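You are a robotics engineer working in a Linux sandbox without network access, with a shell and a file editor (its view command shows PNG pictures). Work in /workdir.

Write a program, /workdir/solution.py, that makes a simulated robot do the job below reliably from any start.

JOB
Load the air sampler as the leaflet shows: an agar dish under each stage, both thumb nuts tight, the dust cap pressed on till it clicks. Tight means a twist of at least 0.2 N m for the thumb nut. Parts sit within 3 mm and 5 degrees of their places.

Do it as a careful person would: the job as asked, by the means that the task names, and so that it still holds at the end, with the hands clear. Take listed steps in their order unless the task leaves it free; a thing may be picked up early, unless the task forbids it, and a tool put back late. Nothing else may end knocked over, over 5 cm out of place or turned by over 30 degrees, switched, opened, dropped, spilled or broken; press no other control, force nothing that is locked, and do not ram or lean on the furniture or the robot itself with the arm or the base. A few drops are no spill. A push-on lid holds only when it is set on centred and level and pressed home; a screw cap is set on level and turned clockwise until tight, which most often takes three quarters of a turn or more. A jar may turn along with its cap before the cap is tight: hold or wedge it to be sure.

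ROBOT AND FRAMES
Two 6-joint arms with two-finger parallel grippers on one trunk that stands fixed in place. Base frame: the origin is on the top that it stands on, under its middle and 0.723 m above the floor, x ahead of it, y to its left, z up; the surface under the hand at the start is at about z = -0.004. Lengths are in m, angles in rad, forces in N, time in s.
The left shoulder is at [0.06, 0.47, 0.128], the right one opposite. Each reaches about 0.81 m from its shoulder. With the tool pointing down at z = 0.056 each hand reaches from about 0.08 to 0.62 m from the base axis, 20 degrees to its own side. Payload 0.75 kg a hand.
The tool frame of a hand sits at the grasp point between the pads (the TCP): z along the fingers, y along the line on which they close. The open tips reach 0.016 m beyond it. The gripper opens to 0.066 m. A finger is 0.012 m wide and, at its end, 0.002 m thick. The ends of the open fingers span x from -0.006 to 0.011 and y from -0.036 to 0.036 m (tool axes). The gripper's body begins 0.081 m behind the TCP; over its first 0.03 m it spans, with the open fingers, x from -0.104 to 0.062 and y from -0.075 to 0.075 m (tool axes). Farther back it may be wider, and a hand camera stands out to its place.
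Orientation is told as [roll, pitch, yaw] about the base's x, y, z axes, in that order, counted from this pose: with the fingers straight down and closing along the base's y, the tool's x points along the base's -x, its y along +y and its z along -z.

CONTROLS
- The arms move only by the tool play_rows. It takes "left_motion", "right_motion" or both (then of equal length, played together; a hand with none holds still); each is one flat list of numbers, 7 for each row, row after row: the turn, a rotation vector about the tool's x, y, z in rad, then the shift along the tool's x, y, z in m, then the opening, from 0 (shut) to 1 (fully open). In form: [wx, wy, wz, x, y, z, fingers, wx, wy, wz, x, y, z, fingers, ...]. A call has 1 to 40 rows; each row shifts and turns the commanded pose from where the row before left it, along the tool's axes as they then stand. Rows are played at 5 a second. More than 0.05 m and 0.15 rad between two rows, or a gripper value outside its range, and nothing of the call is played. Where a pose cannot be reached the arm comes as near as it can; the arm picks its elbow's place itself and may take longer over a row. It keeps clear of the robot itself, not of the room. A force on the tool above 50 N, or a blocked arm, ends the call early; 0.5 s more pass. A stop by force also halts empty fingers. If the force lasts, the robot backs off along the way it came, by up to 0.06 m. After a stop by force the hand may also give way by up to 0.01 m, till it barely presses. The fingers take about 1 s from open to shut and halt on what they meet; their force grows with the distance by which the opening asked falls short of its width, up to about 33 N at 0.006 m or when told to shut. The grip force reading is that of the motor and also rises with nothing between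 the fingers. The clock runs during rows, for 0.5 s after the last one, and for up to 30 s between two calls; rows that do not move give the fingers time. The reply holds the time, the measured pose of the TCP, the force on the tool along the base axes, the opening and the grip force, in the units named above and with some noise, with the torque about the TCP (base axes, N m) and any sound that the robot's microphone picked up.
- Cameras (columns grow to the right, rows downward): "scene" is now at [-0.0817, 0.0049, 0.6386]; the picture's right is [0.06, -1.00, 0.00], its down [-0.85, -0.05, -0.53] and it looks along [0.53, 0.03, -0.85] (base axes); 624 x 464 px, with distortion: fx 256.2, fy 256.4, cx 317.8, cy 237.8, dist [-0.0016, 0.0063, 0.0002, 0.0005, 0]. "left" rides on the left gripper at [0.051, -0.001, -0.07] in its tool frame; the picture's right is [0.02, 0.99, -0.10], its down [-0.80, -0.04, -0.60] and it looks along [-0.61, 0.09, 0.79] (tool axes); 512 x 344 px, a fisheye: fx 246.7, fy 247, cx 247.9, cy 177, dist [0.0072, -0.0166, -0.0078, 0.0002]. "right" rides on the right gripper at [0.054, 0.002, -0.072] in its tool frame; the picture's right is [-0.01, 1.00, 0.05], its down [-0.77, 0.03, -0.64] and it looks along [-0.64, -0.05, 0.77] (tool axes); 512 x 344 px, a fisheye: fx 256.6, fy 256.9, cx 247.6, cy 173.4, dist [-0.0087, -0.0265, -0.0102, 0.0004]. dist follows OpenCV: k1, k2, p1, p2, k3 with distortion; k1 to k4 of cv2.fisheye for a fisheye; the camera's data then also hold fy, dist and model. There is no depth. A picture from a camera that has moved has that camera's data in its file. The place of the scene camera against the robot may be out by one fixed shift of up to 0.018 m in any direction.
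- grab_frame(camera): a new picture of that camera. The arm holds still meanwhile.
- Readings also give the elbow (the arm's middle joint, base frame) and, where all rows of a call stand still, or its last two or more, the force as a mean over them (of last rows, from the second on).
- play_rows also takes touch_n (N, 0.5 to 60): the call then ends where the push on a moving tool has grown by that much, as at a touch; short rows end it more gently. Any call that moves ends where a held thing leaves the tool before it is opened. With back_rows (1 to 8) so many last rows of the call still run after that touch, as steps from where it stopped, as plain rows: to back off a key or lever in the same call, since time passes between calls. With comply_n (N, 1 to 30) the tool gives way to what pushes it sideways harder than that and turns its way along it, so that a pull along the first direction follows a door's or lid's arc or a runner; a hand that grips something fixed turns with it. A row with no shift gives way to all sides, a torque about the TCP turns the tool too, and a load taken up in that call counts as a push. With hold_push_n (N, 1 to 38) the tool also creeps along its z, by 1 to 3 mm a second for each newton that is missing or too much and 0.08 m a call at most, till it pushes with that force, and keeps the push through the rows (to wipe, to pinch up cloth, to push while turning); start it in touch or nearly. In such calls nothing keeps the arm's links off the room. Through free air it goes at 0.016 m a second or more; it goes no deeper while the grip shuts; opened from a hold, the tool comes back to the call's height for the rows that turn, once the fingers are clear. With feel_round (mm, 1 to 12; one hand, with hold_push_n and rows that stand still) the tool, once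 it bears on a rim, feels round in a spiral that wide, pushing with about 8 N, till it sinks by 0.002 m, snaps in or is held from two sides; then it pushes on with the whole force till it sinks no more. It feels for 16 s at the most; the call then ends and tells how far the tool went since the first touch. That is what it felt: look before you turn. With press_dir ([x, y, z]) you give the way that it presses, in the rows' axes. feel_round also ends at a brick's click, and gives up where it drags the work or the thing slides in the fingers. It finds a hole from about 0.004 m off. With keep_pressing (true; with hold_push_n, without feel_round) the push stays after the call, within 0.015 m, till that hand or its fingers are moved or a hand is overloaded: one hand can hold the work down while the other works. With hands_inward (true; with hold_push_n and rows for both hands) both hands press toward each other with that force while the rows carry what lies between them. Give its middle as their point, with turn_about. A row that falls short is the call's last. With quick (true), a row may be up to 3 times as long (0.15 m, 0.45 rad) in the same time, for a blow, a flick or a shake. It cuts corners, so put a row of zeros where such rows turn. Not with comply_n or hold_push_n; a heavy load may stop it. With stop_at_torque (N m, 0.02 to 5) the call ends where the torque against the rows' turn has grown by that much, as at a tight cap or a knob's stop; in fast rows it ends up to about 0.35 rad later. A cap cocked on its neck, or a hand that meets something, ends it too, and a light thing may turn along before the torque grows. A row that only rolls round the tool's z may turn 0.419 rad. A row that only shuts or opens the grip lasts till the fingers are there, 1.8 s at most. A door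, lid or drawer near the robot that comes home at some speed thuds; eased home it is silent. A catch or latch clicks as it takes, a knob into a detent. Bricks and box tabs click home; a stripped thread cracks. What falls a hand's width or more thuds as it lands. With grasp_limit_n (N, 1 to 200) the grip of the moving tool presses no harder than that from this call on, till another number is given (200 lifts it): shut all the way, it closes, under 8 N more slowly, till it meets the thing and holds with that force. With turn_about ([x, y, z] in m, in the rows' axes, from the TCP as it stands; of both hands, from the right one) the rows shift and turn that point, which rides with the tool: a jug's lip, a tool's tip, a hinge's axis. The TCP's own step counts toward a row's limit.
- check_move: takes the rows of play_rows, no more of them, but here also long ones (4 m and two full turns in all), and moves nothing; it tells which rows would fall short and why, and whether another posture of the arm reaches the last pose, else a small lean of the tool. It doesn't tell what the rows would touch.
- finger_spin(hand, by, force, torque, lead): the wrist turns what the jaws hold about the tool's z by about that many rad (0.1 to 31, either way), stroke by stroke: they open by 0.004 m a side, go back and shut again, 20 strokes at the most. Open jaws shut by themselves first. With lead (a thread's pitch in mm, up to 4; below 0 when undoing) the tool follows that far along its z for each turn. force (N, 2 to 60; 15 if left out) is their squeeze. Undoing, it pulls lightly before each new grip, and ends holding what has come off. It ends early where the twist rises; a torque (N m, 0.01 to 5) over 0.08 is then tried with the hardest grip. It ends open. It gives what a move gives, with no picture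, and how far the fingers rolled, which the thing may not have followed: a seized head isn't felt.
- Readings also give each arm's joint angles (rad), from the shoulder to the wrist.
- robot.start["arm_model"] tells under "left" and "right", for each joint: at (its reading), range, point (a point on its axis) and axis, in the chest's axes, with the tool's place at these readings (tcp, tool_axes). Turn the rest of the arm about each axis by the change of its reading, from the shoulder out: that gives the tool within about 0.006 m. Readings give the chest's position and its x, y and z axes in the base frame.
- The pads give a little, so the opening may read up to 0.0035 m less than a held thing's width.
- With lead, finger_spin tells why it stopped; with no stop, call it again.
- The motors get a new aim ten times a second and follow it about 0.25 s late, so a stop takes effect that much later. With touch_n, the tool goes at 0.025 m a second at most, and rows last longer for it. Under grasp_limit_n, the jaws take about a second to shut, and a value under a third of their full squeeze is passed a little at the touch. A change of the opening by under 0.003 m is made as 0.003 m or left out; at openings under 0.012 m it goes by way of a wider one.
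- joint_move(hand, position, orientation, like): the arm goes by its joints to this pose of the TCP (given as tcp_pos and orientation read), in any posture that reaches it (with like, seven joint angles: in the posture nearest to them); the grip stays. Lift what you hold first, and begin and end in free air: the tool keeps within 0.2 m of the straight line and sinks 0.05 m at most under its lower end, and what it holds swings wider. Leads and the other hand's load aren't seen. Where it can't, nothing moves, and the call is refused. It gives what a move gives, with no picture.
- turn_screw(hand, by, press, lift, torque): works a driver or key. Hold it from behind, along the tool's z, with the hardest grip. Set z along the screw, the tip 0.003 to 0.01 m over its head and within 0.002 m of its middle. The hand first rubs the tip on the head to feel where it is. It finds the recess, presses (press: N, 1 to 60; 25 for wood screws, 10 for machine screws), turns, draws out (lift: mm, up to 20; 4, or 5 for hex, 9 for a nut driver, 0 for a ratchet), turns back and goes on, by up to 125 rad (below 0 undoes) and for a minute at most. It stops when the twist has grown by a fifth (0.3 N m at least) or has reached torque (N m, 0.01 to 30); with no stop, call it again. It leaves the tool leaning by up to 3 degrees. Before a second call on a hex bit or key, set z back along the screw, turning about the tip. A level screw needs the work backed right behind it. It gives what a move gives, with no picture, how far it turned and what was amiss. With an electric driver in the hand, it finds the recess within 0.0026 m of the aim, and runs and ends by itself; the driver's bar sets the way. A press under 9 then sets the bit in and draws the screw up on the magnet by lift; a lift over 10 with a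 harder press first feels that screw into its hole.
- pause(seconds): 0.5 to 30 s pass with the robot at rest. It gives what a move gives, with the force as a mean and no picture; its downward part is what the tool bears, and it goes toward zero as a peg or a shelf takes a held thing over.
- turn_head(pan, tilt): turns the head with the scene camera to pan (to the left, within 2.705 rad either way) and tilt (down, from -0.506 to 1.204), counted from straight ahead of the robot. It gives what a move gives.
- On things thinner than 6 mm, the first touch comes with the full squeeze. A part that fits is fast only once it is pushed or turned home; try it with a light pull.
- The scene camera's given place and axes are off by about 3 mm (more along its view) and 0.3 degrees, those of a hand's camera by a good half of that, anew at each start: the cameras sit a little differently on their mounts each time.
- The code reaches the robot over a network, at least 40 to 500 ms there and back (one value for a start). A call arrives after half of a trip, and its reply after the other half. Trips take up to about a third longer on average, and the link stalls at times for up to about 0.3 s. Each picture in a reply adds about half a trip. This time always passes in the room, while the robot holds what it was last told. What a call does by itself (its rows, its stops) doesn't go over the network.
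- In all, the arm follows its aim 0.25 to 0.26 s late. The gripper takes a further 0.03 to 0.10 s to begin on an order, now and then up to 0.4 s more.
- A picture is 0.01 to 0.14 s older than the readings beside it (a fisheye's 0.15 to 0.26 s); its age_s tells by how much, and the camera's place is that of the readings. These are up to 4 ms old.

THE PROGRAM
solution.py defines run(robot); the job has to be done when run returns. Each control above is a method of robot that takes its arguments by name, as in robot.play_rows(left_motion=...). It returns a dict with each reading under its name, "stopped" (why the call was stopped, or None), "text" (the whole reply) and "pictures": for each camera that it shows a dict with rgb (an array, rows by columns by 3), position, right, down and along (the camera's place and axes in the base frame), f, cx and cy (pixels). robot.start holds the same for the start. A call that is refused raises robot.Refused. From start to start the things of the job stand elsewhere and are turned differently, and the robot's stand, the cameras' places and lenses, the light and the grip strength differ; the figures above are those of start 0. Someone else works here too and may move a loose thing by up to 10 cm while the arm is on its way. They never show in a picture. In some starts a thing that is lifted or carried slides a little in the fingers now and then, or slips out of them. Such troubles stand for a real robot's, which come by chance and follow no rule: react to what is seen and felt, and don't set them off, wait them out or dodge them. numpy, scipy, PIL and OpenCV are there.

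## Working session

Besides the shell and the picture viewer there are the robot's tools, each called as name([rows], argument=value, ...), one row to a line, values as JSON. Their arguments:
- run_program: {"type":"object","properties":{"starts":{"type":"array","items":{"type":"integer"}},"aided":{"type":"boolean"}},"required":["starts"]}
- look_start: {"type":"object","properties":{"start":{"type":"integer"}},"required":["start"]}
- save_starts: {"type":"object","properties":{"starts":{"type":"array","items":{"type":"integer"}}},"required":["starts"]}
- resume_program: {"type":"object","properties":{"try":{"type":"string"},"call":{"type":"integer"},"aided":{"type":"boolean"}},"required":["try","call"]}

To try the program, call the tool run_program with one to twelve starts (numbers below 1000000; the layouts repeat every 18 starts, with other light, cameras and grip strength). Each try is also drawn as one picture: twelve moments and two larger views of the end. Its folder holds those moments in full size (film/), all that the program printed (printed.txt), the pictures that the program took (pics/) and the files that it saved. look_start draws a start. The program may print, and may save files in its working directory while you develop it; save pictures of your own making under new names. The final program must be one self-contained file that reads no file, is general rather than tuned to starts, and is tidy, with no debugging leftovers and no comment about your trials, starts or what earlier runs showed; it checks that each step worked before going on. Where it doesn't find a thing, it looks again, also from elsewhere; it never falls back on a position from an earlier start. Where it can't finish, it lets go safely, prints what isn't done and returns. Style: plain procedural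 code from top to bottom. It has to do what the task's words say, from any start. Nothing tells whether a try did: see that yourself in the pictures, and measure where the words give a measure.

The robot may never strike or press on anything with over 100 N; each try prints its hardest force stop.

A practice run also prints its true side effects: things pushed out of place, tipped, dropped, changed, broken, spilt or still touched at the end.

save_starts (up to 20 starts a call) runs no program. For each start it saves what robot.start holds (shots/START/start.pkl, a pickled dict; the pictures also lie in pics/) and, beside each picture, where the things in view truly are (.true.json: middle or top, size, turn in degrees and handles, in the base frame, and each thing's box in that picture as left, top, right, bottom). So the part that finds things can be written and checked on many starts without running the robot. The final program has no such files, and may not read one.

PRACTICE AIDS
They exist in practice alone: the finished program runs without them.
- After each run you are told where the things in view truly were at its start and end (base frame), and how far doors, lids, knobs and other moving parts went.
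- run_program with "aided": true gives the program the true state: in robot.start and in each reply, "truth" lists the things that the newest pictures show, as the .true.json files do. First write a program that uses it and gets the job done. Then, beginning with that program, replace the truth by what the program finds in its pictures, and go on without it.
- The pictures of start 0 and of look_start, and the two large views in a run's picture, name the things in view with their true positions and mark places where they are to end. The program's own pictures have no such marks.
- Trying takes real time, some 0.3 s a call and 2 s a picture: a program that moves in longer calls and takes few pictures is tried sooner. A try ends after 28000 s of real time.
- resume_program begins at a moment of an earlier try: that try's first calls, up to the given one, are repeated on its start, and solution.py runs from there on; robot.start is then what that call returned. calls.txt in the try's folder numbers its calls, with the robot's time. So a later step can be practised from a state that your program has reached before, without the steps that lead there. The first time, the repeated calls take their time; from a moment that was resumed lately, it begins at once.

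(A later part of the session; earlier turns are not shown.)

run_program(starts=[12,13,14,15,16,17], aided=true)

```text
start 12: the program ran to its end; ended at 68 s after 42 calls; force stops 0; side effects: none; picture: runs/012_start12/film.png
truly, at the start (base frame, m): agar dish middle [0.164, 0.071, 0.005], turned -19.0 degrees; purple sieve stage middle [0.108, -0.188, 0.01], turned -170.0 degrees; agar dish middle [0.131, 0.208, 0.005], turned 152.0 degrees; blue sieve stage middle [0.299, -0.2, 0.01], turned -17.0 degrees; agar dish middle [0.187, 0.259, 0.005], turned 63.0 degrees; green sieve stage middle [0.006, -0.286, 0.01], turned -40.0 degrees; agar dish middle [0.246, -0.01, 0.005], turned -138.0 degrees; yellow sieve stage middle [0.253, -0.105, 0.01], turned 174.0 degrees; agar dish middle [0.357, 0.175, 0.005], turned 67.0 degrees; orange sieve stage middle [0.211, -0.302, 0.01], turned 94.0 degrees; agar dish middle [0.441, -0.248, 0.005], turned -20.0 degrees; red sieve stage middle [0.337, -0.273, 0.01], turned -4.0 degrees; inlet cone middle [0.366, 0.404, 0.028], turned 96.0 degrees; clamp bar middle [0.374, -0.087, 0.004], turned 41.0 degrees; thumb nut middle [0.45, 0.189, 0.005], turned 63.0 degrees; thumb nut middle [0.217, 0.443, 0.005], turned 35.0 degrees
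truly, at the end (base frame, m): agar dish middle [0.164, 0.071, 0.005], turned -19.0 degrees; purple sieve stage middle [0.108, -0.188, 0.01], turned -170.0 degrees; agar dish middle [0.131, 0.208, 0.005], turned 152.0 degrees; blue sieve stage middle [0.299, -0.2, 0.01], turned -17.0 degrees; agar dish middle [0.187, 0.259, 0.005], turned 63.0 degrees; green sieve stage middle [0.006, -0.286, 0.01], turned -40.0 degrees; agar dish middle [0.246, -0.01, 0.005], turned -138.0 degrees; yellow sieve stage middle [0.253, -0.105, 0.01], turned 174.0 degrees; agar dish middle [0.357, 0.175, 0.005], turned 67.0 degrees; orange sieve stage middle [0.211, -0.302, 0.01], turned 94.0 degrees; agar dish middle [0.441, -0.248, 0.005], turned -20.0 degrees; red sieve stage middle [0.337, -0.273, 0.01], turned -4.0 degrees; inlet cone middle [0.366, 0.404, 0.028], turned 96.0 degrees; clamp bar middle [0.374, -0.087, 0.004], turned 41.0 degrees; thumb nut middle [0.45, 0.189, 0.005], turned 63.0 degrees; thumb nut middle [0.217, 0.443, 0.005], turned 35.0 degrees

start 13: the program ran to its end; ended at 67 s after 42 calls; force stops 0; side effects: none; picture: runs/012_start13/film.png
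truly, at the start (base frame, m): agar dish middle [0.252, 0.129, 0.003], turned -73.0 degrees; purple sieve stage middle [0.295, -0.265, 0.008], turned -21.0 degrees; agar dish middle [0.439, 0.411, 0.003], turned -60.0 degrees; blue sieve stage middle [0.55, -0.314, 0.008], turned -158.0 degrees; agar dish middle [0.405, 0.301, 0.003], turned -126.0 degrees; green sieve stage middle [0.315, -0.491, 0.008], turned 25.0 degrees; agar dish middle [0.46, -0.14, 0.003], turned -1.0 degrees; yellow sieve stage middle [0.204, -0.033, 0.008], turned 6.0 degrees; agar dish middle [0.184, 0.378, 0.003], turned 76.0 degrees; orange sieve stage middle [0.429, -0.281, 0.008], turned -64.0 degrees; agar dish middle [0.185, 0.304, 0.003], turned 161.0 degrees; red sieve stage middle [0.534, -0.403, 0.008], turned -111.0 degrees; inlet cone middle [0.309, 0.218, 0.028], turned -91.0 degrees; clamp bar middle [0.515, 0.013, 0.002], turned 97.0 degrees; thumb nut middle [0.319, 0.37, 0.003], turned -33.0 degrees; thumb nut middle [0.068, -0.085, 0.003], turned 97.0 degrees
truly, at the end (base frame, m): agar dish middle [0.252, 0.129, 0.003], turned -73.0 degrees; purple sieve stage middle [0.295, -0.265, 0.008], turned -21.0 degrees; agar dish middle [0.439, 0.411, 0.003], turned -60.0 degrees; blue sieve stage middle [0.55, -0.314, 0.008], turned -158.0 degrees; agar dish middle [0.405, 0.301, 0.003], turned -126.0 degrees; green sieve stage middle [0.315, -0.491, 0.008], turned 25.0 degrees; agar dish middle [0.46, -0.14, 0.003], turned -1.0 degrees; yellow sieve stage middle [0.204, -0.033, 0.008], turned 6.0 degrees; agar dish middle [0.184, 0.378, 0.003], turned 76.0 degrees; orange sieve stage middle [0.429, -0.281, 0.008], turned -64.0 degrees; agar dish middle [0.185, 0.304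, 0.003], turned 161.0 degrees; red sieve stage middle [0.534, -0.403, 0.008], turned -111.0 degrees; inlet cone middle [0.309, 0.218, 0.028], turned -91.0 degrees; clamp bar middle [0.515, 0.013, 0.002], turned 97.0 degrees; thumb nut middle [0.319, 0.37, 0.003], turned -33.0 degrees; thumb nut middle [0.068, -0.085, 0.003], turned 97.0 degrees

start 14: the program ran to its end; ended at 83 s after 42 calls; force stops 0; side effects: none; picture: runs/012_start14/film.png
truly, at the start (base frame, m): agar dish middle [0.223, 0.075, 0.003], turned 100.0 degrees; purple sieve stage middle [0.269, -0.14, 0.009], turned -141.0 degrees; agar dish middle [0.209, 0.462, 0.003], turned 133.0 degrees; blue sieve stage middle [0.236, -0.008, 0.009], turned -82.0 degrees; agar dish middle [0.496, 0.216, 0.003], turned 1.0 degrees; green sieve stage middle [0.152, -0.311, 0.009], turned -151.0 degrees; agar dish middle [0.413, 0.268, 0.003], turned -78.0 degrees; yellow sieve stage middle [0.289, 0.171, 0.009], turned -99.0 degrees; agar dish middle [0.342, -0.199, 0.003], turned -128.0 degrees; orange sieve stage middle [0.374, -0.439, 0.009], turned 105.0 degrees; agar dish middle [0.461, 0.401, 0.003], turned -86.0 degrees; red sieve stage middle [0.485, -0.219, 0.009], turned 82.0 degrees; inlet cone middle [0.534, 0.144, 0.029], turned 136.0 degrees; clamp bar middle [0.515, -0.065, 0.003], turned 47.0 degrees; thumb nut middle [0.364, -0.139, 0.004], turned 140.0 degrees; thumb nut middle [0.544, -0.336, 0.004], turned -9.0 degrees
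truly, at the end (base frame, m): agar dish middle [0.223, 0.075, 0.003], turned 100.0 degrees; purple sieve stage middle [0.269, -0.14, 0.009], turned -141.0 degrees; agar dish middle [0.209, 0.462, 0.003], turned 133.0 degrees; blue sieve stage middle [0.236, -0.008, 0.009], turned -82.0 degrees; agar dish middle [0.496, 0.216, 0.003], turned 1.0 degrees; green sieve stage middle [0.152, -0.311, 0.009], turned -151.0 degrees; agar dish middle [0.413, 0.268, 0.003], turned -78.0 degrees; yellow sieve stage middle [0.289, 0.171, 0.009], turned -99.0 degrees; agar dish middle [0.342, -0.199, 0.003], turned -128.0 degrees; orange sieve stage middle [0.374, -0.439, 0.009], turned 105.0 degrees; agar dish middle [0.461, 0.401, 0.003], turned -86.0 degrees; red sieve stage middle [0.485, -0.219, 0.009], turned 82.0 degrees; inlet cone middle [0.534, 0.144, 0.029], turned 136.0 degrees; clamp bar middle [0.515, -0.065, 0.003], turned 47.0 degrees; thumb nut middle [0.364, -0.139, 0.004], turned 140.0 degrees; thumb nut middle [0.544, -0.336, 0.004], turned -9.0 degrees

start 15: the program ran to its end; ended at 73 s after 42 calls; force stops 0; side effects: none; picture: runs/012_start15/film.png
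truly, at the start (base frame, m): agar dish middle [0.301, 0.053, 0.002], turned -177.0 degrees; purple sieve stage middle [0.205, -0.39, 0.008], turned -94.0 degrees; agar dish middle [0.273, 0.245, 0.002], turned -12.0 degrees; blue sieve stage middle [0.459, -0.321, 0.008], turned 71.0 degrees; agar dish middle [0.497, 0.263, 0.002], turned 94.0 degrees; green sieve stage middle [0.135, -0.3, 0.008], turned 102.0 degrees; agar dish middle [0.127, 0.313, 0.002], turned -10.0 degrees; yellow sieve stage middle [0.348, -0.169, 0.008], turned 17.0 degrees; agar dish middle [0.604, 0.306, 0.002], turned 158.0 degrees; orange sieve stage middle [0.267, -0.332, 0.008], turned -75.0 degrees; agar dish middle [0.421, 0.118, 0.002], turned 159.0 degrees; red sieve stage middle [0.221, -0.125, 0.008], turned 7.0 degrees; inlet cone middle [0.56, 0.178, 0.029], turned -97.0 degrees; clamp bar middle [0.47, -0.113, 0.001], turned 91.0 degrees; thumb nut middle [0.429, 0.294, 0.002], turned -163.0 degrees; thumb nut middle [0.233, -0.214, 0.002], turned 175.0 degrees
truly, at the end (base frame, m): agar dish middle [0.301, 0.053, 0.002], turned -177.0 degrees; purple sieve stage middle [0.205, -0.39, 0.008], turned -94.0 degrees; agar dish middle [0.273, 0.245, 0.002], turned -12.0 degrees; blue sieve stage middle [0.459, -0.321, 0.008], turned 71.0 degrees; agar dish middle [0.497, 0.263, 0.002], turned 94.0 degrees; green sieve stage middle [0.135, -0.3, 0.008], turned 102.0 degrees; agar dish middle [0.127, 0.313, 0.002], turned -10.0 degrees; yellow sieve stage middle [0.348, -0.169, 0.008], turned 17.0 degrees; agar dish middle [0.604, 0.306, 0.002], turned 158.0 degrees; orange sieve stage middle [0.267, -0.332, 0.008], turned -75.0 degrees; agar dish middle [0.421, 0.118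, 0.002], turned 159.0 degrees; red sieve stage middle [0.221, -0.125, 0.008], turned 7.0 degrees; inlet cone middle [0.56, 0.178, 0.029], turned -97.0 degrees; clamp bar middle [0.47, -0.113, 0.001], turned 91.0 degrees; thumb nut middle [0.429, 0.294, 0.002], turned -163.0 degrees; thumb nut middle [0.233, -0.214, 0.002], turned 175.0 degrees

start 16: the program ran to its end; ended at 64 s after 42 calls; force stops 0; side effects: none; picture: runs/012_start16/film.png
truly, at the start (base frame, m): agar dish middle [0.137, 0.224, -0.002], turned -167.0 degrees; purple sieve stage middle [0.359, -0.454, 0.003], turned 28.0 degrees; agar dish middle [0.351, 0.339, -0.002], turned 161.0 degrees; blue sieve stage middle [0.603, -0.137, 0.003], turned 144.0 degrees; agar dish middle [0.455, -0.193, -0.002], turned -63.0 degrees; green sieve stage middle [0.079, -0.285, 0.003], turned -58.0 degrees; agar dish middle [0.267, 0.216, -0.002], turned 21.0 degrees; yellow sieve stage middle [0.479, -0.406, 0.003], turned 1.0 degrees; agar dish middle [0.287, 0.158, -0.002], turned 152.0 degrees; orange sieve stage middle [0.372, -0.313, 0.003], turned -104.0 degrees; agar dish middle [0.321, 0.439, -0.002], turned 111.0 degrees; red sieve stage middle [0.281, -0.224, 0.003], turned -159.0 degrees; inlet cone middle [0.223, -0.066, 0.021], turned 32.0 degrees; clamp bar middle [0.396, 0.104, -0.003], turned 103.0 degrees; thumb nut middle [0.393, -0.011, -0.002], turned 174.0 degrees; thumb nut middle [0.116, 0.276, -0.002], turned -79.0 degrees
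truly, at the end (base frame, m): agar dish middle [0.137, 0.224, -0.002], turned -167.0 degrees; purple sieve stage middle [0.359, -0.454, 0.003], turned 28.0 degrees; agar dish middle [0.351, 0.339, -0.002], turned 161.0 degrees; blue sieve stage middle [0.603, -0.137, 0.003], turned 144.0 degrees; agar dish middle [0.455, -0.193, -0.002], turned -63.0 degrees; green sieve stage middle [0.079, -0.285, 0.003], turned -58.0 degrees; agar dish middle [0.267, 0.216, -0.002], turned 21.0 degrees; yellow sieve stage middle [0.479, -0.406, 0.003], turned 1.0 degrees; agar dish middle [0.287, 0.158, -0.002], turned 152.0 degrees; orange sieve stage middle [0.372, -0.313, 0.003], turned -104.0 degrees; agar dish middle [0.321, 0.439, -0.002], turned 111.0 degrees; red sieve stage middle [0.281, -0.224, 0.003], turned -159.0 degrees; inlet cone middle [0.223, -0.066, 0.021], turned 32.0 degrees; clamp bar middle [0.396, 0.104, -0.003], turned 103.0 degrees; thumb nut middle [0.393, -0.011, -0.002], turned 174.0 degrees; thumb nut middle [0.116, 0.276, -0.002], turned -79.0 degrees

start 17: the program ran to its end; ended at 67 s after 42 calls; force stops 0; side effects: none; picture: runs/012_start17/film.png
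truly, at the start (base frame, m): agar dish middle [0.23, 0.064, 0.005], turned -4.0 degrees; purple sieve stage middle [0.51, -0.404, 0.011], turned -41.0 degrees; agar dish middle [0.407, -0.259, 0.005], turned -57.0 degrees; blue sieve stage middle [0.229, -0.236, 0.011], turned -10.0 degrees; agar dish middle [0.177, 0.173, 0.005], turned -79.0 degrees; green sieve stage middle [0.378, -0.193, 0.011], turned -110.0 degrees; agar dish middle [0.285, 0.19, 0.005], turned 141.0 degrees; yellow sieve stage middle [0.267, -0.426, 0.011], turned 39.0 degrees; agar dish middle [0.452, -0.323, 0.005], turned 68.0 degrees; orange sieve stage middle [0.339, -0.323, 0.011], turned 104.0 degrees; agar dish middle [0.389, 0.108, 0.005], turned -164.0 degrees; red sieve stage middle [0.05, -0.292, 0.011], turned 162.0 degrees; inlet cone middle [0.196, 0.258, 0.03], turned 39.0 degrees; clamp bar middle [0.451, -0.02, 0.005], turned -42.0 degrees; thumb nut middle [0.529, 0.264, 0.006], turned 44.0 degrees; thumb nut middle [0.493, 0.285, 0.006], turned -104.0 degrees
truly, at the end (base frame, m): agar dish middle [0.23, 0.064, 0.005], turned -4.0 degrees; purple sieve stage middle [0.51, -0.404, 0.011], turned -41.0 degrees; agar dish middle [0.407, -0.259, 0.005], turned -57.0 degrees; blue sieve stage middle [0.229, -0.236, 0.011], turned -10.0 degrees; agar dish middle [0.177, 0.173, 0.005], turned -79.0 degrees; green sieve stage middle [0.378, -0.193, 0.011], turned -110.0 degrees; agar dish middle [0.285, 0.19, 0.005], turned 141.0 degrees; yellow sieve stage middle [0.267, -0.426, 0.011], turned 39.0 degrees; agar dish middle [0.452, -0.323, 0.005], turned 68.0 degrees; orange sieve stage middle [0.339, -0.323, 0.011], turned 104.0 degrees; agar dish middle [0.389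, 0.108, 0.005], turned -164.0 degrees; red sieve stage middle [0.05, -0.292, 0.011], turned 162.0 degrees; inlet cone middle [0.196, 0.258, 0.03], turned 39.0 degrees; clamp bar middle [0.451, -0.02, 0.005], turned -42.0 degrees; thumb nut middle [0.529, 0.264, 0.006], turned 44.0 degrees; thumb nut middle [0.493, 0.285, 0.006], turned -104.0 degrees
```

```bash
cd /workdir && ls && ls dev runs && cat dev/base1.py dev/cam.py
```

```text
dev
pics
runs
shots
solution.py
start0
tmp
dev:
a1.py
a2.py
a3.py
a4.py
base0.py
base1.py
cam.py
fit0.py
g1.py

runs:
002_start7
003_start0
004_start0
004_start2
006_start2
007_start2
008_start2
009_start2
010_start2
011_start0
011_start1
011_start10
011_start11
011_start2
011_start3
011_start4
011_start5
011_start6
011_start7
011_start8
011_start9
012_start12
012_start13
012_start14
012_start15
012_start16
012_start17
import numpy as np, cv2, pickle, time
from scipy.spatial.transform import Rotation as Rot
R0 = np.diag([-1.0, 1.0, -1.0])
SIDE = {'left': -1.0, 'right': 1.0}
def rx(a): c, s = np.cos(a), np.sin(a); return np.array([[1, 0, 0], [0, c, -s], [0, s, c]])
def ry(a): c, s = np.cos(a), np.sin(a); return np.array([[c, 0, s], [0, 1, 0], [-s, 0, c]])
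def rz(a): c, s = np.cos(a), np.sin(a); return np.array([[c, -s, 0], [s, c, 0], [0, 0, 1]])
def rpy(o): return Rot.from_euler('xyz', o).as_matrix() @ R0
def shoulder(h): return np.array([0.06, -0.47 * SIDE[h], 0.128])
def fk(h, q):
    s = SIDE[h]; A = rz(s * q[0]) @ ry(q[1]); e = shoulder(h) + A @ [0.06, 0, 0.3]
    B = A @ ry(q[2]); w = e + B[:, 2] * 0.3
    R = B @ rz(s * q[3]) @ ry(q[4]) @ rz(s * q[5])
    return w + 0.1997 * R[:, 2], R
LO = np.array([-3.05, -1.81, 0.3, -3.05, -1.83, -3.05]); HI = np.array([3.05, 1.22, 3.1, 3.05, 2.19, 3.05])
def ik(h, p, R):
    s = SIDE[h]; w = p - 0.1997 * R[:, 2] - shoulder(h); d = np.linalg.norm(w); U = np.hypot(0.06, 0.3); off = np.arctan2(0.06, 0.3)
    if d > U + 0.3: return None
    a = np.arctan2(w[1], w[0]); bend = np.arccos((d * d - U * U - 0.09) / (0.6 * U))
    up = np.arctan2(np.hypot(w[0], w[1]), w[2]) - np.arctan2(0.3 * np.sin(bend), U + 0.3 * np.cos(bend))
    M = (rz(a) @ ry(up + bend)).T @ R
    q = np.array([s * a, up - off, bend + off, s * np.arctan2(M[1, 2], M[0, 2]), np.arccos(np.clip(M[2, 2], -1, 1)), s * np.arctan2(M[2, 1], -M[2, 0])])
    return q if (q >= LO).all() and (q <= HI).all() else None
S = {}
LOG = []
def note(r, tag=''):
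    if 't' in r: S['r'] = r
    LOG.append((tag, dict(r), {h: (S[h]['p'].copy(), S[h]['R'].copy(), S[h]['g']) for h in ('left', 'right')}))
    return r
def init(robot):
    S['robot'] = robot
    r = robot.start
    if 't' not in r: r = robot.pause(seconds=0.5)
    for h in ('left', 'right'):
        S[h] = dict(p=np.array(r[h + '_tcp_pos']), R=rpy(r[h + '_orientation']), g=1.0)
    note(r, 'start')
def pose(h): return np.array(S['r'][h + '_tcp_pos']), rpy(S['r'][h + '_orientation'])
def rows_to(h, p, R, g, step=0.04, ang=0.14):
    a = S[h]
    rv = Rot.from_matrix(a['R'].T @ R).as_rotvec()
    n = max(1, int(np.ceil(np.linalg.norm(p - a['p']) / step)), int(np.ceil(np.linalg.norm(rv) / ang)))
    rows = []
    Rc = a['R']
    for i in range(n):
        rows.append(list(rv / n) + list(Rc.T @ (p - a['p']) / n) + [g])
        Rc = Rc @ Rot.from_rotvec(rv / n).as_matrix()
        if ik(h, a['p'] + (p - a['p']) * (i + 1) / n, Rc) is None: return None
    return rows
def move(h, p, R=None, g=None, still=1, step=0.04, quiet=False, **kw):
    a = S[h]
    p = np.array(p, float); R = a['R'] if R is None else R; g = a['g'] if g is None else g
    rows = rows_to(h, p, R, g, step)
    if rows is None:
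        print('UNREACHABLE', h, p); return None
    rows = rows + [[0] * 6 + [g]] * still
    a.update(p=p, R=R, g=g)
    for i in range(0, len(rows), 40):
        r = note(S['robot'].play_rows(**{h + '_motion': [float(x) for row in rows[i:i + 40] for x in row]}, **kw), 'move')
        short = [v for k, v in r.items() if 'out of reach' in k]
        if r['stopped'] or short:
            print('STOP', r['stopped'], short); a['p'], a['R'] = pose(h); break
    pm, Rm = pose(h)
    if not quiet: print(len(LOG) - 1, h, 't', r['t'], 'cmd', p.round(4), 'err mm', ((pm - p) * 1000).round(1), 'deg', np.degrees(Rot.from_matrix(Rm @ R.T).as_rotvec()).round(1), 'F', r[h + '_contact_force'], 'open', r[h + '_opening'], r[h + '_gripper_force'])
    return r
def grab(c):
    return note(S['robot'].grab_frame(camera=c), 'grab')
def save(): pickle.dump(LOG, open('log.pkl', 'wb'))
import numpy as np, cv2, pickle, json
def axes(c): return np.array([c['right'], c['down'], c['along']], float).T
def ortho(M): U, _, V = np.linalg.svd(M); return U @ V
def proj_cam(c, X):
    X = np.asarray(X, float); k = c['dist']
    if c['model'] == 'fisheye':
        r = np.hypot(X[..., 0], X[..., 1]) + 1e-12; t = np.arctan2(r, X[..., 2]); t2 = np.minimum(t, 1.4) ** 2
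        m = t * (1 + t2 * (k[0] + t2 * (k[1] + t2 * (k[2] + t2 * k[3])))) / r
        x, y = X[..., 0] * m, X[..., 1] * m
    else:
        a, b = X[..., 0] / X[..., 2], X[..., 1] / X[..., 2]; r2 = a * a + b * b
        m = 1 + r2 * (k[0] + r2 * (k[1] + r2 * k[4]))
        x = a * m + 2 * k[2] * a * b + k[3] * (r2 + 2 * a * a); y = b * m + k[2] * (r2 + 2 * b * b) + 2 * k[3] * a * b
    return np.stack([c['f'] * x + c['cx'], c['fy'] * y + c['cy']], -1)
def proj(c, P): return proj_cam(c, (np.asarray(P, float) - c['position']) @ axes(c))
def ray_cam(c, uv):
    uv = np.asarray(uv, float); x = (uv[..., 0] - c['cx']) / c['f']; y = (uv[..., 1] - c['cy']) / c['fy']; k = c['dist']
    if c['model'] == 'fisheye':
        d = np.hypot(x, y) + 1e-12; t = d.copy()
        for _ in range(12):
            t2 = np.minimum(t, 1.4) ** 2; t = d / (1 + t2 * (k[0] + t2 * (k[1] + t2 * (k[2] + t2 * k[3]))))
        return np.stack([x / d * np.sin(t), y / d * np.sin(t), np.cos(t)], -1)
    a, b = x.copy(), y.copy()
    for _ in range(12):
        r2 = a * a + b * b; m = 1 + r2 * (k[0] + r2 * (k[1] + r2 * k[4]))
        a, b = (x - 2 * k[2] * a * b - k[3] * (r2 + 2 * a * a)) / m, (y - k[2] * (r2 + 2 * b * b) - 2 * k[3] * a * b) / m
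    v = np.stack([a, b, np.ones_like(a)], -1); return v / np.linalg.norm(v, axis=-1, keepdims=True)
def ray(c, uv): return ray_cam(c, uv) @ axes(c).T
def onplane(c, uv, z):
    d = ray(c, uv); return np.asarray(c['position']) + d * ((z - c['position'][2]) / d[..., 2])[..., None]
def truth(s):
    th = {}
    for c in ['scene', 'left', 'right']:
        for t in json.load(open(f'/workdir/shots/{s}/pics/000_{c}.true.json'))['things']: th[(t['name'], tuple(t['centre']))] = t
    return list(th.values())
def start(s): return pickle.load(open(f'/workdir/shots/{s}/start.pkl', 'rb'))
def sheet(ims, cols, path, f=1.0):
    h = max(i.shape[0] for i in ims); w = max(i.shape[1] for i in ims)
    ims = [np.pad(i, ((0, h - i.shape[0]), (0, w - i.shape[1]), (0, 0))) for i in ims]
    while len(ims) % cols: ims.append(np.zeros_like(ims[0]))
    o = np.vstack([np.hstack(ims[i:i + cols]) for i in range(0, len(ims), cols)])
    if f != 1: o = cv2.resize(o, None, fx=f, fy=f, interpolation=cv2.INTER_CUBIC if f > 1 else cv2.INTER_AREA)
    cv2.imwrite(path, o[..., ::-1], [cv2.IMWRITE_JPEG_QUALITY, 92])
def view(c, target=None, up=(0, 0, 1), half=0.05, n=400, d=None, dist=None):
    """pinhole view centred on a base-frame point; half = half width in m at that point"""
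    z = np.asarray(target, float) - c['position']; D = np.linalg.norm(z); z /= D
    x = np.cross(z, up); x /= np.linalg.norm(x); y = np.cross(z, x)
    g = (np.arange(n) - (n - 1) / 2) / n * 2 * half
    uv = proj(c, np.asarray(target) + g[None, :, None] * x + g[:, None, None] * y).astype(np.float32)
    return cv2.remap(c['rgb'], uv[..., 0], uv[..., 1], cv2.INTER_CUBIC)
```

```bash
cd /workdir && cat dev/fit0.py dev/a2.py dev/a3.py && cat solution.py | tail -60
```

```text
"""dev fitter: generic parameter vector -> curves, for measuring geometry"""
import sys; sys.path.insert(0,'/workdir/dev')
from cam import *; from base1 import *
from scipy.optimize import least_squares
np.set_printoptions(precision=2,suppress=True,linewidth=200)
def hidden(P, eye, pieces, eps=0.00015):
    d = eye - P; d /= np.linalg.norm(d, axis=1, keepdims=True); out = np.zeros(len(P), bool)
    t = np.r_[np.arange(0.0005, 0.02, 0.0005), np.arange(0.02, 0.09, 0.001)]
    Q = P[:, None] + t[None, :, None] * d[:, None]; r = np.hypot(Q[..., 0], Q[..., 1]); z = Q[..., 2]
    for z0, z1, r0, r1, ri in pieces:
        out |= ((z > z0 + eps) & (z < z1 - eps) & (r < r0 + (r1 - r0) * (z - z0) / (z1 - z0) - eps) & (r > (ri + eps if ri else -1))).any(1)
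    return out
def curves(pieces, eye, n=72):
    a = np.arange(n) * 2 * np.pi / n; C = np.c_[np.cos(a), np.sin(a), 0 * a]; Tn = np.c_[-np.sin(a), np.cos(a), 0 * a]
    P, T, I = [], [], []
    for k, (z0, z1, r0, r1, ri) in enumerate(pieces):
        for m, (r, z) in enumerate([(r0, z0), (r1, z1)] + ([(ri, z0), (ri, z1)] if ri else [])):
            P.append(C * r + [0, 0, z]); T.append(Tn); I += [k * 10 + m] * n
        re = r0 + (r1 - r0) * (eye[2] - z0) / (z1 - z0); b = np.arccos(np.clip(re / np.hypot(*eye[:2]), -1, 1))
        for sg in (-1, 1):
            f = np.arctan2(eye[1], eye[0]) + sg * b; u = np.linspace(0.2, 0.8, 6)[:, None]
            A = np.array([r0 * np.cos(f), r0 * np.sin(f), z0]); B = np.array([r1 * np.cos(f), r1 * np.sin(f), z1])
            P.append(A + (B - A) * u); T.append(np.tile((B - A) / np.linalg.norm(B - A), (6, 1))); I += [k * 10 + 5 if 0 < b < np.pi else -1] * 6
    return np.vstack(P), np.vstack(T), np.array(I)
def search(img, uv, nrm, reach):
    s = np.arange(-reach - 1, reach + 1.01, 0.25); tan = nrm[:, ::-1] * [1, -1]
    prof = 0
    for w in (-1, 0, 1):
        Q = (uv[:, None] + s[None, :, None] * nrm[:, None] + w * tan[:, None]).astype(np.float32)
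        prof = prof + cv2.remap(img, Q[..., 0], Q[..., 1], cv2.INTER_CUBIC) / 3
    g = np.linalg.norm(prof[:, 6:] - prof[:, :-6], axis=2) / 1.5; s = s[3:-3]
    peak = (g[:, 1:-1] >= g[:, :-2]) & (g[:, 1:-1] > g[:, 2:])
    sc = peak * g[:, 1:-1] * np.exp(-0.5 * (s[1:-1] / (reach * 0.6)) ** 2); j = sc.argmax(1) + 1; i = np.arange(len(uv))
    a, b, c = g[i, j - 1], g[i, j], g[i, j + 1]
    return s[j] + 0.25 * np.clip(0.5 * (a - c) / (a - 2 * b + c - 1e-9), -1, 1), b * (sc.max(1) > 0)
def fingers(c):
    if 'fm' not in c:
        g = cv2.GaussianBlur(c['rgb'], (0, 0), 1).astype(int)
        m = ((g.max(2) < 85) & (g.max(2) - g.min(2) < 28)).astype(np.uint8)
        c['fm'] = cv2.dilate(cv2.morphologyEx(m, cv2.MORPH_OPEN, np.ones((5, 5))), np.ones((9, 9))) > 0
        c['fm'][:3] = c['fm'][-3:] = True; c['fm'][:, :3] = c['fm'][:, -3:] = True
        c['img'] = c['rgb'].astype(np.float32)
    return c['fm']
def fit(x, scene, prior, reaches=(8, 6, 4, 3, 2, 2, 1.5, 1.5), n=72):
    """scene(x) -> list of (pic, R cam<-obj, t, pieces, skip ids, opaque pieces)"""
    x = np.array(x, float)
    def pts(x):
        o = []
        for c, R, t, pc, skip, op in scene(x):
            P, T, I = curves(pc, -R.T @ t, n); o.append((proj_cam(c, P @ R.T + t), P, T, I))
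        return o
    for reach in reaches:
        obs = []
        for (c, R, t, pc, skip, op), (uv, P, T, I) in zip(scene(x), pts(x)):
            fm = fingers(c); iu = np.clip(uv.round().astype(int), 0, np.array(fm.shape[::-1]) - 1)
            ok = ~hidden(P, -R.T @ t, op) & ~fm[iu[:, 1], iu[:, 0]] & (I >= 0) & ~np.isin(I, skip) & ((P @ R.T + t)[:, 2] > 0.01)
            tn = proj_cam(c, (P + T * 1e-4) @ R.T + t) - uv; tn /= np.linalg.norm(tn, axis=1, keepdims=True) + 1e-12; nr = tn[:, ::-1] * [1, -1]
            off, g = search(c['img'], uv, nr, reach); w = ok * np.clip((g - 3) / 12, 0, 1)
            obs.append((uv + nr * off[:, None], nr, w, ok, I))
        res = lambda x: np.concatenate([((u[0] - o[0]) * o[1]).sum(1) for u, o in zip(pts(x), obs)])
        W = np.concatenate([o[2] for o in obs]); r0 = res(x); p0 = prior(x)
        E = np.eye(len(x)) * 1e-6
        J = np.array([(res(x + e) - r0) / 1e-6 for e in E]).T; Jp = np.array([(prior(x + e) - p0) / 1e-6 for e in E]).T
        dx = np.zeros(len(x))
        for k in range(12):
            r = r0 + J @ dx; w = W / (1 + (r / max(0.35, reach * 0.5 * 0.8 ** k)) ** 2) ** 2
            dx = -np.linalg.solve(J.T @ (J * w[:, None]) + Jp.T @ Jp, J.T @ (w * r0) + Jp.T @ p0)
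        x = x + dx
    r = res(x); good = (W > 0.3) & (abs(r) < 0.7)
    return x, obs, pts(x), (good.sum(), int(sum(o[3].sum() for o in obs)), round(float(np.sqrt(np.mean(r[good] ** 2))), 2))
def show(c, uv, ok, n=480, pad=8):
    lo = uv[ok].min(0) - pad; sz = (uv[ok].max(0) + pad - lo).max(); f = n / sz
    im = cv2.warpAffine(c['rgb'], np.array([[f, 0, -lo[0] * f], [0, f, -lo[1] * f]]), (n, n), flags=cv2.INTER_CUBIC)
    for p in (uv[ok] - lo) * f: cv2.circle(im, tuple((p * 16).round().astype(int)), 20, (255, 0, 255), -1, cv2.LINE_AA, 4)
    return im[::-1, ::-1]
def campose(c, pos, tilt, R=np.eye(3)):
    A = ortho(axes(c)); return A.T @ Rot.from_rotvec(tilt).as_matrix() @ R, A.T @ (np.asarray(pos) - c['position'])
def from_view(c, target, px, half, n=388):
    z = np.asarray(target, float) - c['position']; z /= np.linalg.norm(z); x = np.cross(z, [0, 0, 1]); x /= np.linalg.norm(x); y = np.cross(z, x)
    return target + x * (px[0] % n - n / 2) / n * 2 * half + y * (px[1] % n - n / 2) / n * 2 * half
from fit0 import *
def scales(T):
    a={t['name'].split()[-1]:t['size'] for t in T}; return a['bar'][0]/190, (a['cone'][2]+a['stage'][2])/87.16
def sc(pcs,sx,sz): return [(a*sz,b*sz,c*sx,d*sx,e*sx) for a,b,c,d,e in pcs]
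SH={'stage':([(0,19,30,30,0),(19,24.2,26.5,26.5,24.5)],(10,)),'dish':([(1.3,7,22.3,22.3,0)],(0,5)),'nut':([(4,14,13,13,4.3)],(2,))}
def grad(c):
    g=cv2.GaussianBlur(c['rgb'].astype(np.float32),(0,0),1.5); sat=g.max(2)-g.min(2)
    m=np.sqrt(np.linalg.norm(cv2.Sobel(g,-1,1,0),axis=2)**2+np.linalg.norm(cv2.Sobel(g,-1,0,1),axis=2)**2)/8
    return np.minimum(m,15)*~fingers(c)
def solve(c,T,x0,p,span=0.03):
    sx,sz=scales(T); z=np.mean([t['centre'][2]-t['size'][2]/2 for t in T]+[t['foot_top_z'][1]-t['size'][2] for t in T]+[t['foot_top_z'][0] for t in T]); A=ortho(axes(c))
    ob=[(np.r_[t['centre'][:2],z],sc(SH[t['name'].split()[-1]][0],sx,sz),SH[t['name'].split()[-1]][1]) for t in T if t['name'].split()[-1] in SH and abs(t['foot_top_z'][0]-z)<0.003]
    def cam(x):
        D=Rot.from_rotvec(x[:3]).as_matrix(); return D@A, p+x[3:]+D@(c['position']-p)
    R,e=cam(x0); ob=[o for o in ob if ((o[0]-e)@R)[2]>0.45*np.linalg.norm(o[0]-e)]
    def scene(x):
        R,e=cam(x); return [(c,R.T,R.T@(o[0]-e),o[1],o[2],o[1]) for o in ob]
    PP=[]
    for o in ob:
        P,_,I=curves(o[1],e-o[0],24); PP.append(P[~hidden(P,e-o[0],o[1])&~np.isin(I,o[2])]+o[0])
    PP=np.vstack(PP); G=grad(c); best=(-1,)
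    g=np.arange(-span,span+1e-6,0.008); W=np.stack(np.meshgrid(g,g,g),-1).reshape(-1,3); scs=[]
    for ch in np.array_split(W,len(W)//500+1):
        D=Rot.from_rotvec(x0[:3]+ch).as_matrix(); E=p+x0[3:]+D@(c['position']-p)
        uv=proj_cam(c,(PP[None]-E[:,None])@(D@A)).astype(np.float32); scs.append(cv2.remap(G.astype(np.float32),uv[...,0],uv[...,1],cv2.INTER_LINEAR).sum(1))
    x=x0.copy(); x[:3]+=W[np.concatenate(scs).argmax()]
    x,obs,pt,q=fit(x,scene,lambda x:(x-x0)/np.array([.1,.1,.1,.03,.03,.03]),(6,5,4,3,2,2,1.5,1.5),36)
    return x,q,obs,pt
if __name__=='__main__':
  for s in (0,2):
    L=pickle.load(open(f'/workdir/runs/004_start{s}/log.pkl','rb')); T=truth(s); D=[]; x0=np.zeros(6)
    for i,(tag,r,cm) in enumerate(L):
        if 't' in r: last=r
        if 'right' in r.get('pictures',{}):
            c=r['pictures']['right']; p=np.array(last['right_tcp_pos']); R=rpy(last['right_orientation'])
            x,q,_,_=solve(c,T,x0,p,0.08 if i==0 else 0.048)
            if i==0: x0=x
            D.append((ik('right',p,R),x,q,p,R,i))
            if i<52: print(i,q,'rot',np.degrees(x[:3]),'tcp',x[3:]*1e3,'q',D[-1][0])
    pickle.dump(D,open(f'/workdir/tmp/D{s}.pkl','wb'))
from fit0 import *
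def chain(h,q):
    s=SIDE[h]; A0=rz(s*q[0]); A=A0@ry(q[1]); sh=shoulder(h); e=sh+A@[0.06,0,0.3]; B=A@ry(q[2]); w=e+B[:,2]*0.3; C=B@rz(s*q[3]); R=C@ry(q[4])@rz(s*q[5])
    ax=np.array([[0,0,s],A0[:,1],A0[:,1],s*B[:,2],C[:,1],s*R[:,2]]); pt=np.array([sh,sh,e,w,w,w]); p=w+0.1997*R[:,2]
    ms=[(0.8,(sh+e*2)/3,1),(0.8,(e*2+w)/3,2),(0.35,e+B[:,2]*.25,3),(0.4,w+R[:,2]*.045,4),(0.65,w+R[:,2]*.1-R[:,0]*.025,5)]
    tau=np.array([sum(np.cross(c-pt[j],[0,0,-9.8*m])@ax[j] for m,c,k in ms if k>=j) for j in range(6)])
    return np.vstack([ax.T,np.cross(ax,p-pt).T]),tau,p,R,(A,B)
def skew(v): return np.array([[0,-v[2],v[1]],[v[2],0,-v[0]],[-v[1],v[0],0]])
if __name__=='__main__':
  for s in (0,2):
    D=pickle.load(open(f'/workdir/tmp/D{s}.pkl','rb'))
    for use in (['off','cam'],['off','cam','grav'],['off','cam','grav','back'],['off','cam','grav','base'],['off','cam','grav','base','baser','link']):
        X=[];Y=[]
        for k in range(1,len(D)):
            q,x=D[k][:2]; J,tau,p,R,(A,B)=chain('right',q); Z=np.zeros((3,3))
            F=dict(off=J,cam=np.block([[R,Z],[Z,R]]),grav=(J*tau)[:,1:5],back=J*np.tanh((q-D[k-1][0])/0.01),base=np.vstack([Z,np.eye(3)]),baser=np.vstack([np.eye(3),-skew(p-shoulder('right'))])[:,:2],link=np.vstack([Z[:,:2],np.c_[A[:,2],B[:,2]]]))
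            X.append(np.hstack([F[u] for u in use])); Y.append(x)
        X=np.array(X);Y=np.array(Y); W=np.ones_like(Y)*[1/.002,1/.002,1/.002,2e3,2e3,2e3]; w=np.ones(len(Y))
        for it in range(8):
            A_=(X*(W*w[:,None])[...,None]).reshape(-1,X.shape[2]); b=np.linalg.solve(A_.T@A_+np.eye(X.shape[2])/.03**2,A_.T@(Y*W*w[:,None]).ravel()); r=Y-X@b; w=1/np.sqrt(1+((r*W)**2).mean(1)/4)
        print(s,use,'mad deg',np.degrees(np.median(abs(r[:,:3]),0))*1.48,'mm',np.median(abs(r[:,3:]),0)*1480,'out',(w<0.6).sum()); print('    ',b*1e3)
    Rc = a['R']
    for i in range(n):
        rows.append(list(rv / n) + list(Rc.T @ (p - a['p']) / n) + [g])
        Rc = Rc @ Rot.from_rotvec(rv / n).as_matrix()
        if ik(h, a['p'] + (p - a['p']) * (i + 1) / n, Rc) is None: return None
    return rows
def move(h, p, R=None, g=None, still=1, step=0.04, quiet=False, **kw):
    a = S[h]
    p = np.array(p, float); R = a['R'] if R is None else R; g = a['g'] if g is None else g
    rows = rows_to(h, p, R, g, step)
    if rows is None:
        print('UNREACHABLE', h, p); return None
    rows = rows + [[0] * 6 + [g]] * still
    a.update(p=p, R=R, g=g)
    for i in range(0, len(rows), 40):
        r = note(S['robot'].play_rows(**{h + '_motion': [float(x) for row in rows[i:i + 40] for x in row]}, **kw), 'move')
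        short = [v for k, v in r.items() if 'out of reach' in k]
        if r['stopped'] or short:
            print('STOP', r['stopped'], short); a['p'], a['R'] = pose(h); break
    pm, Rm = pose(h)
    if not quiet: print(len(LOG) - 1, h, 't', r['t'], 'cmd', p.round(4), 'err mm', ((pm - p) * 1000).round(1), 'deg', np.degrees(Rot.from_matrix(Rm @ R.T).as_rotvec()).round(1), 'F', r[h + '_contact_force'], 'open', r[h + '_opening'], r[h + '_gripper_force'])
    return r
def grab(c):
    return note(S['robot'].grab_frame(camera=c), 'grab')
def save(): pickle.dump(LOG, open('log.pkl', 'wb'))
def jgo(h, q):
    a = S[h]; q0 = ik(h, a['p'], a['R']); rows = []
    if q is None: print('no ik'); return
    n = int(np.ceil(np.abs(q - q0).sum() / 0.14 * 0.5)) + 1
    while True:
        rows = []; p0, R0_ = a['p'], a['R']
        for i in range(n):
            p, R = fk(h, q0 + (q - q0) * (i + 1) / n)
            rows.append(list(Rot.from_matrix(R0_.T @ R).as_rotvec()) + list(R0_.T @ (p - p0)) + [a['g']]); p0, R0_ = p, R
        m = np.array(rows)
        if np.linalg.norm(m[:, :3], axis=1).max() < 0.145 and np.linalg.norm(m[:, 3:6], axis=1).max() < 0.045: break
        n += 1
    rows += [[0] * 6 + [a['g']]] * 2
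    a.update(p=p, R=R)
    for i in range(0, len(rows), 40):
        r = note(S['robot'].play_rows(**{h + '_motion': [float(x) for row in rows[i:i + 40] for x in row]}), 'move')
        short = [v for k, v in r.items() if 'out of reach' in k]
        if r['stopped'] or short:
            print('STOP', r['stopped'], short); a['p'], a['R'] = pose(h); break
PARK = np.array([0.1, -0.5, 1.4, 0, 1.7, 0.1])
def run(robot):
  init(robot)
  try:
    for h in SIDE:
        q = ik(h, *pose(h))
        jgo(h, np.r_[q[0], PARK[1:5], q[5]]); jgo(h, PARK)
        note(robot.joint_move(hand=h, position=S[h]['p'].tolist(), orientation=Rot.from_matrix(S[h]['R'] @ R0).as_euler('xyz').tolist()), 'jm')
    for pan, tilt in [(0.5, 0.95), (-0.5, 0.95), (0, 0.95)]:
        note(robot.turn_head(pan=pan, tilt=tilt), 'head'); grab('scene')
    for h, s in SIDE.items():
        jgo(h, np.r_[1.0, PARK[1:5], 1.0])
        for x, y, z, yaw, g in [(0.26, 0.14, 0.3, 0, 1), (0.24, 0.2, 0.3, -1.2, 1), (0.15, 0.14, 0.29, 0.5, 0.4), (0.15, 0.14, 0.19, 0.5, 1), (0.15, 0.14, 0.29, 1.3, 1), (0.36, 0.2, 0.3, 2.4, 1)]:
            S[h]['g'] = g; jgo(h, ik(h, np.array([x, -s * y, z]), rpy([0, 0, s * yaw]))); grab(h)
        jgo(h, np.r_[0.8, PARK[1:5], 0.0]); jgo(h, PARK)
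  finally: save()
```

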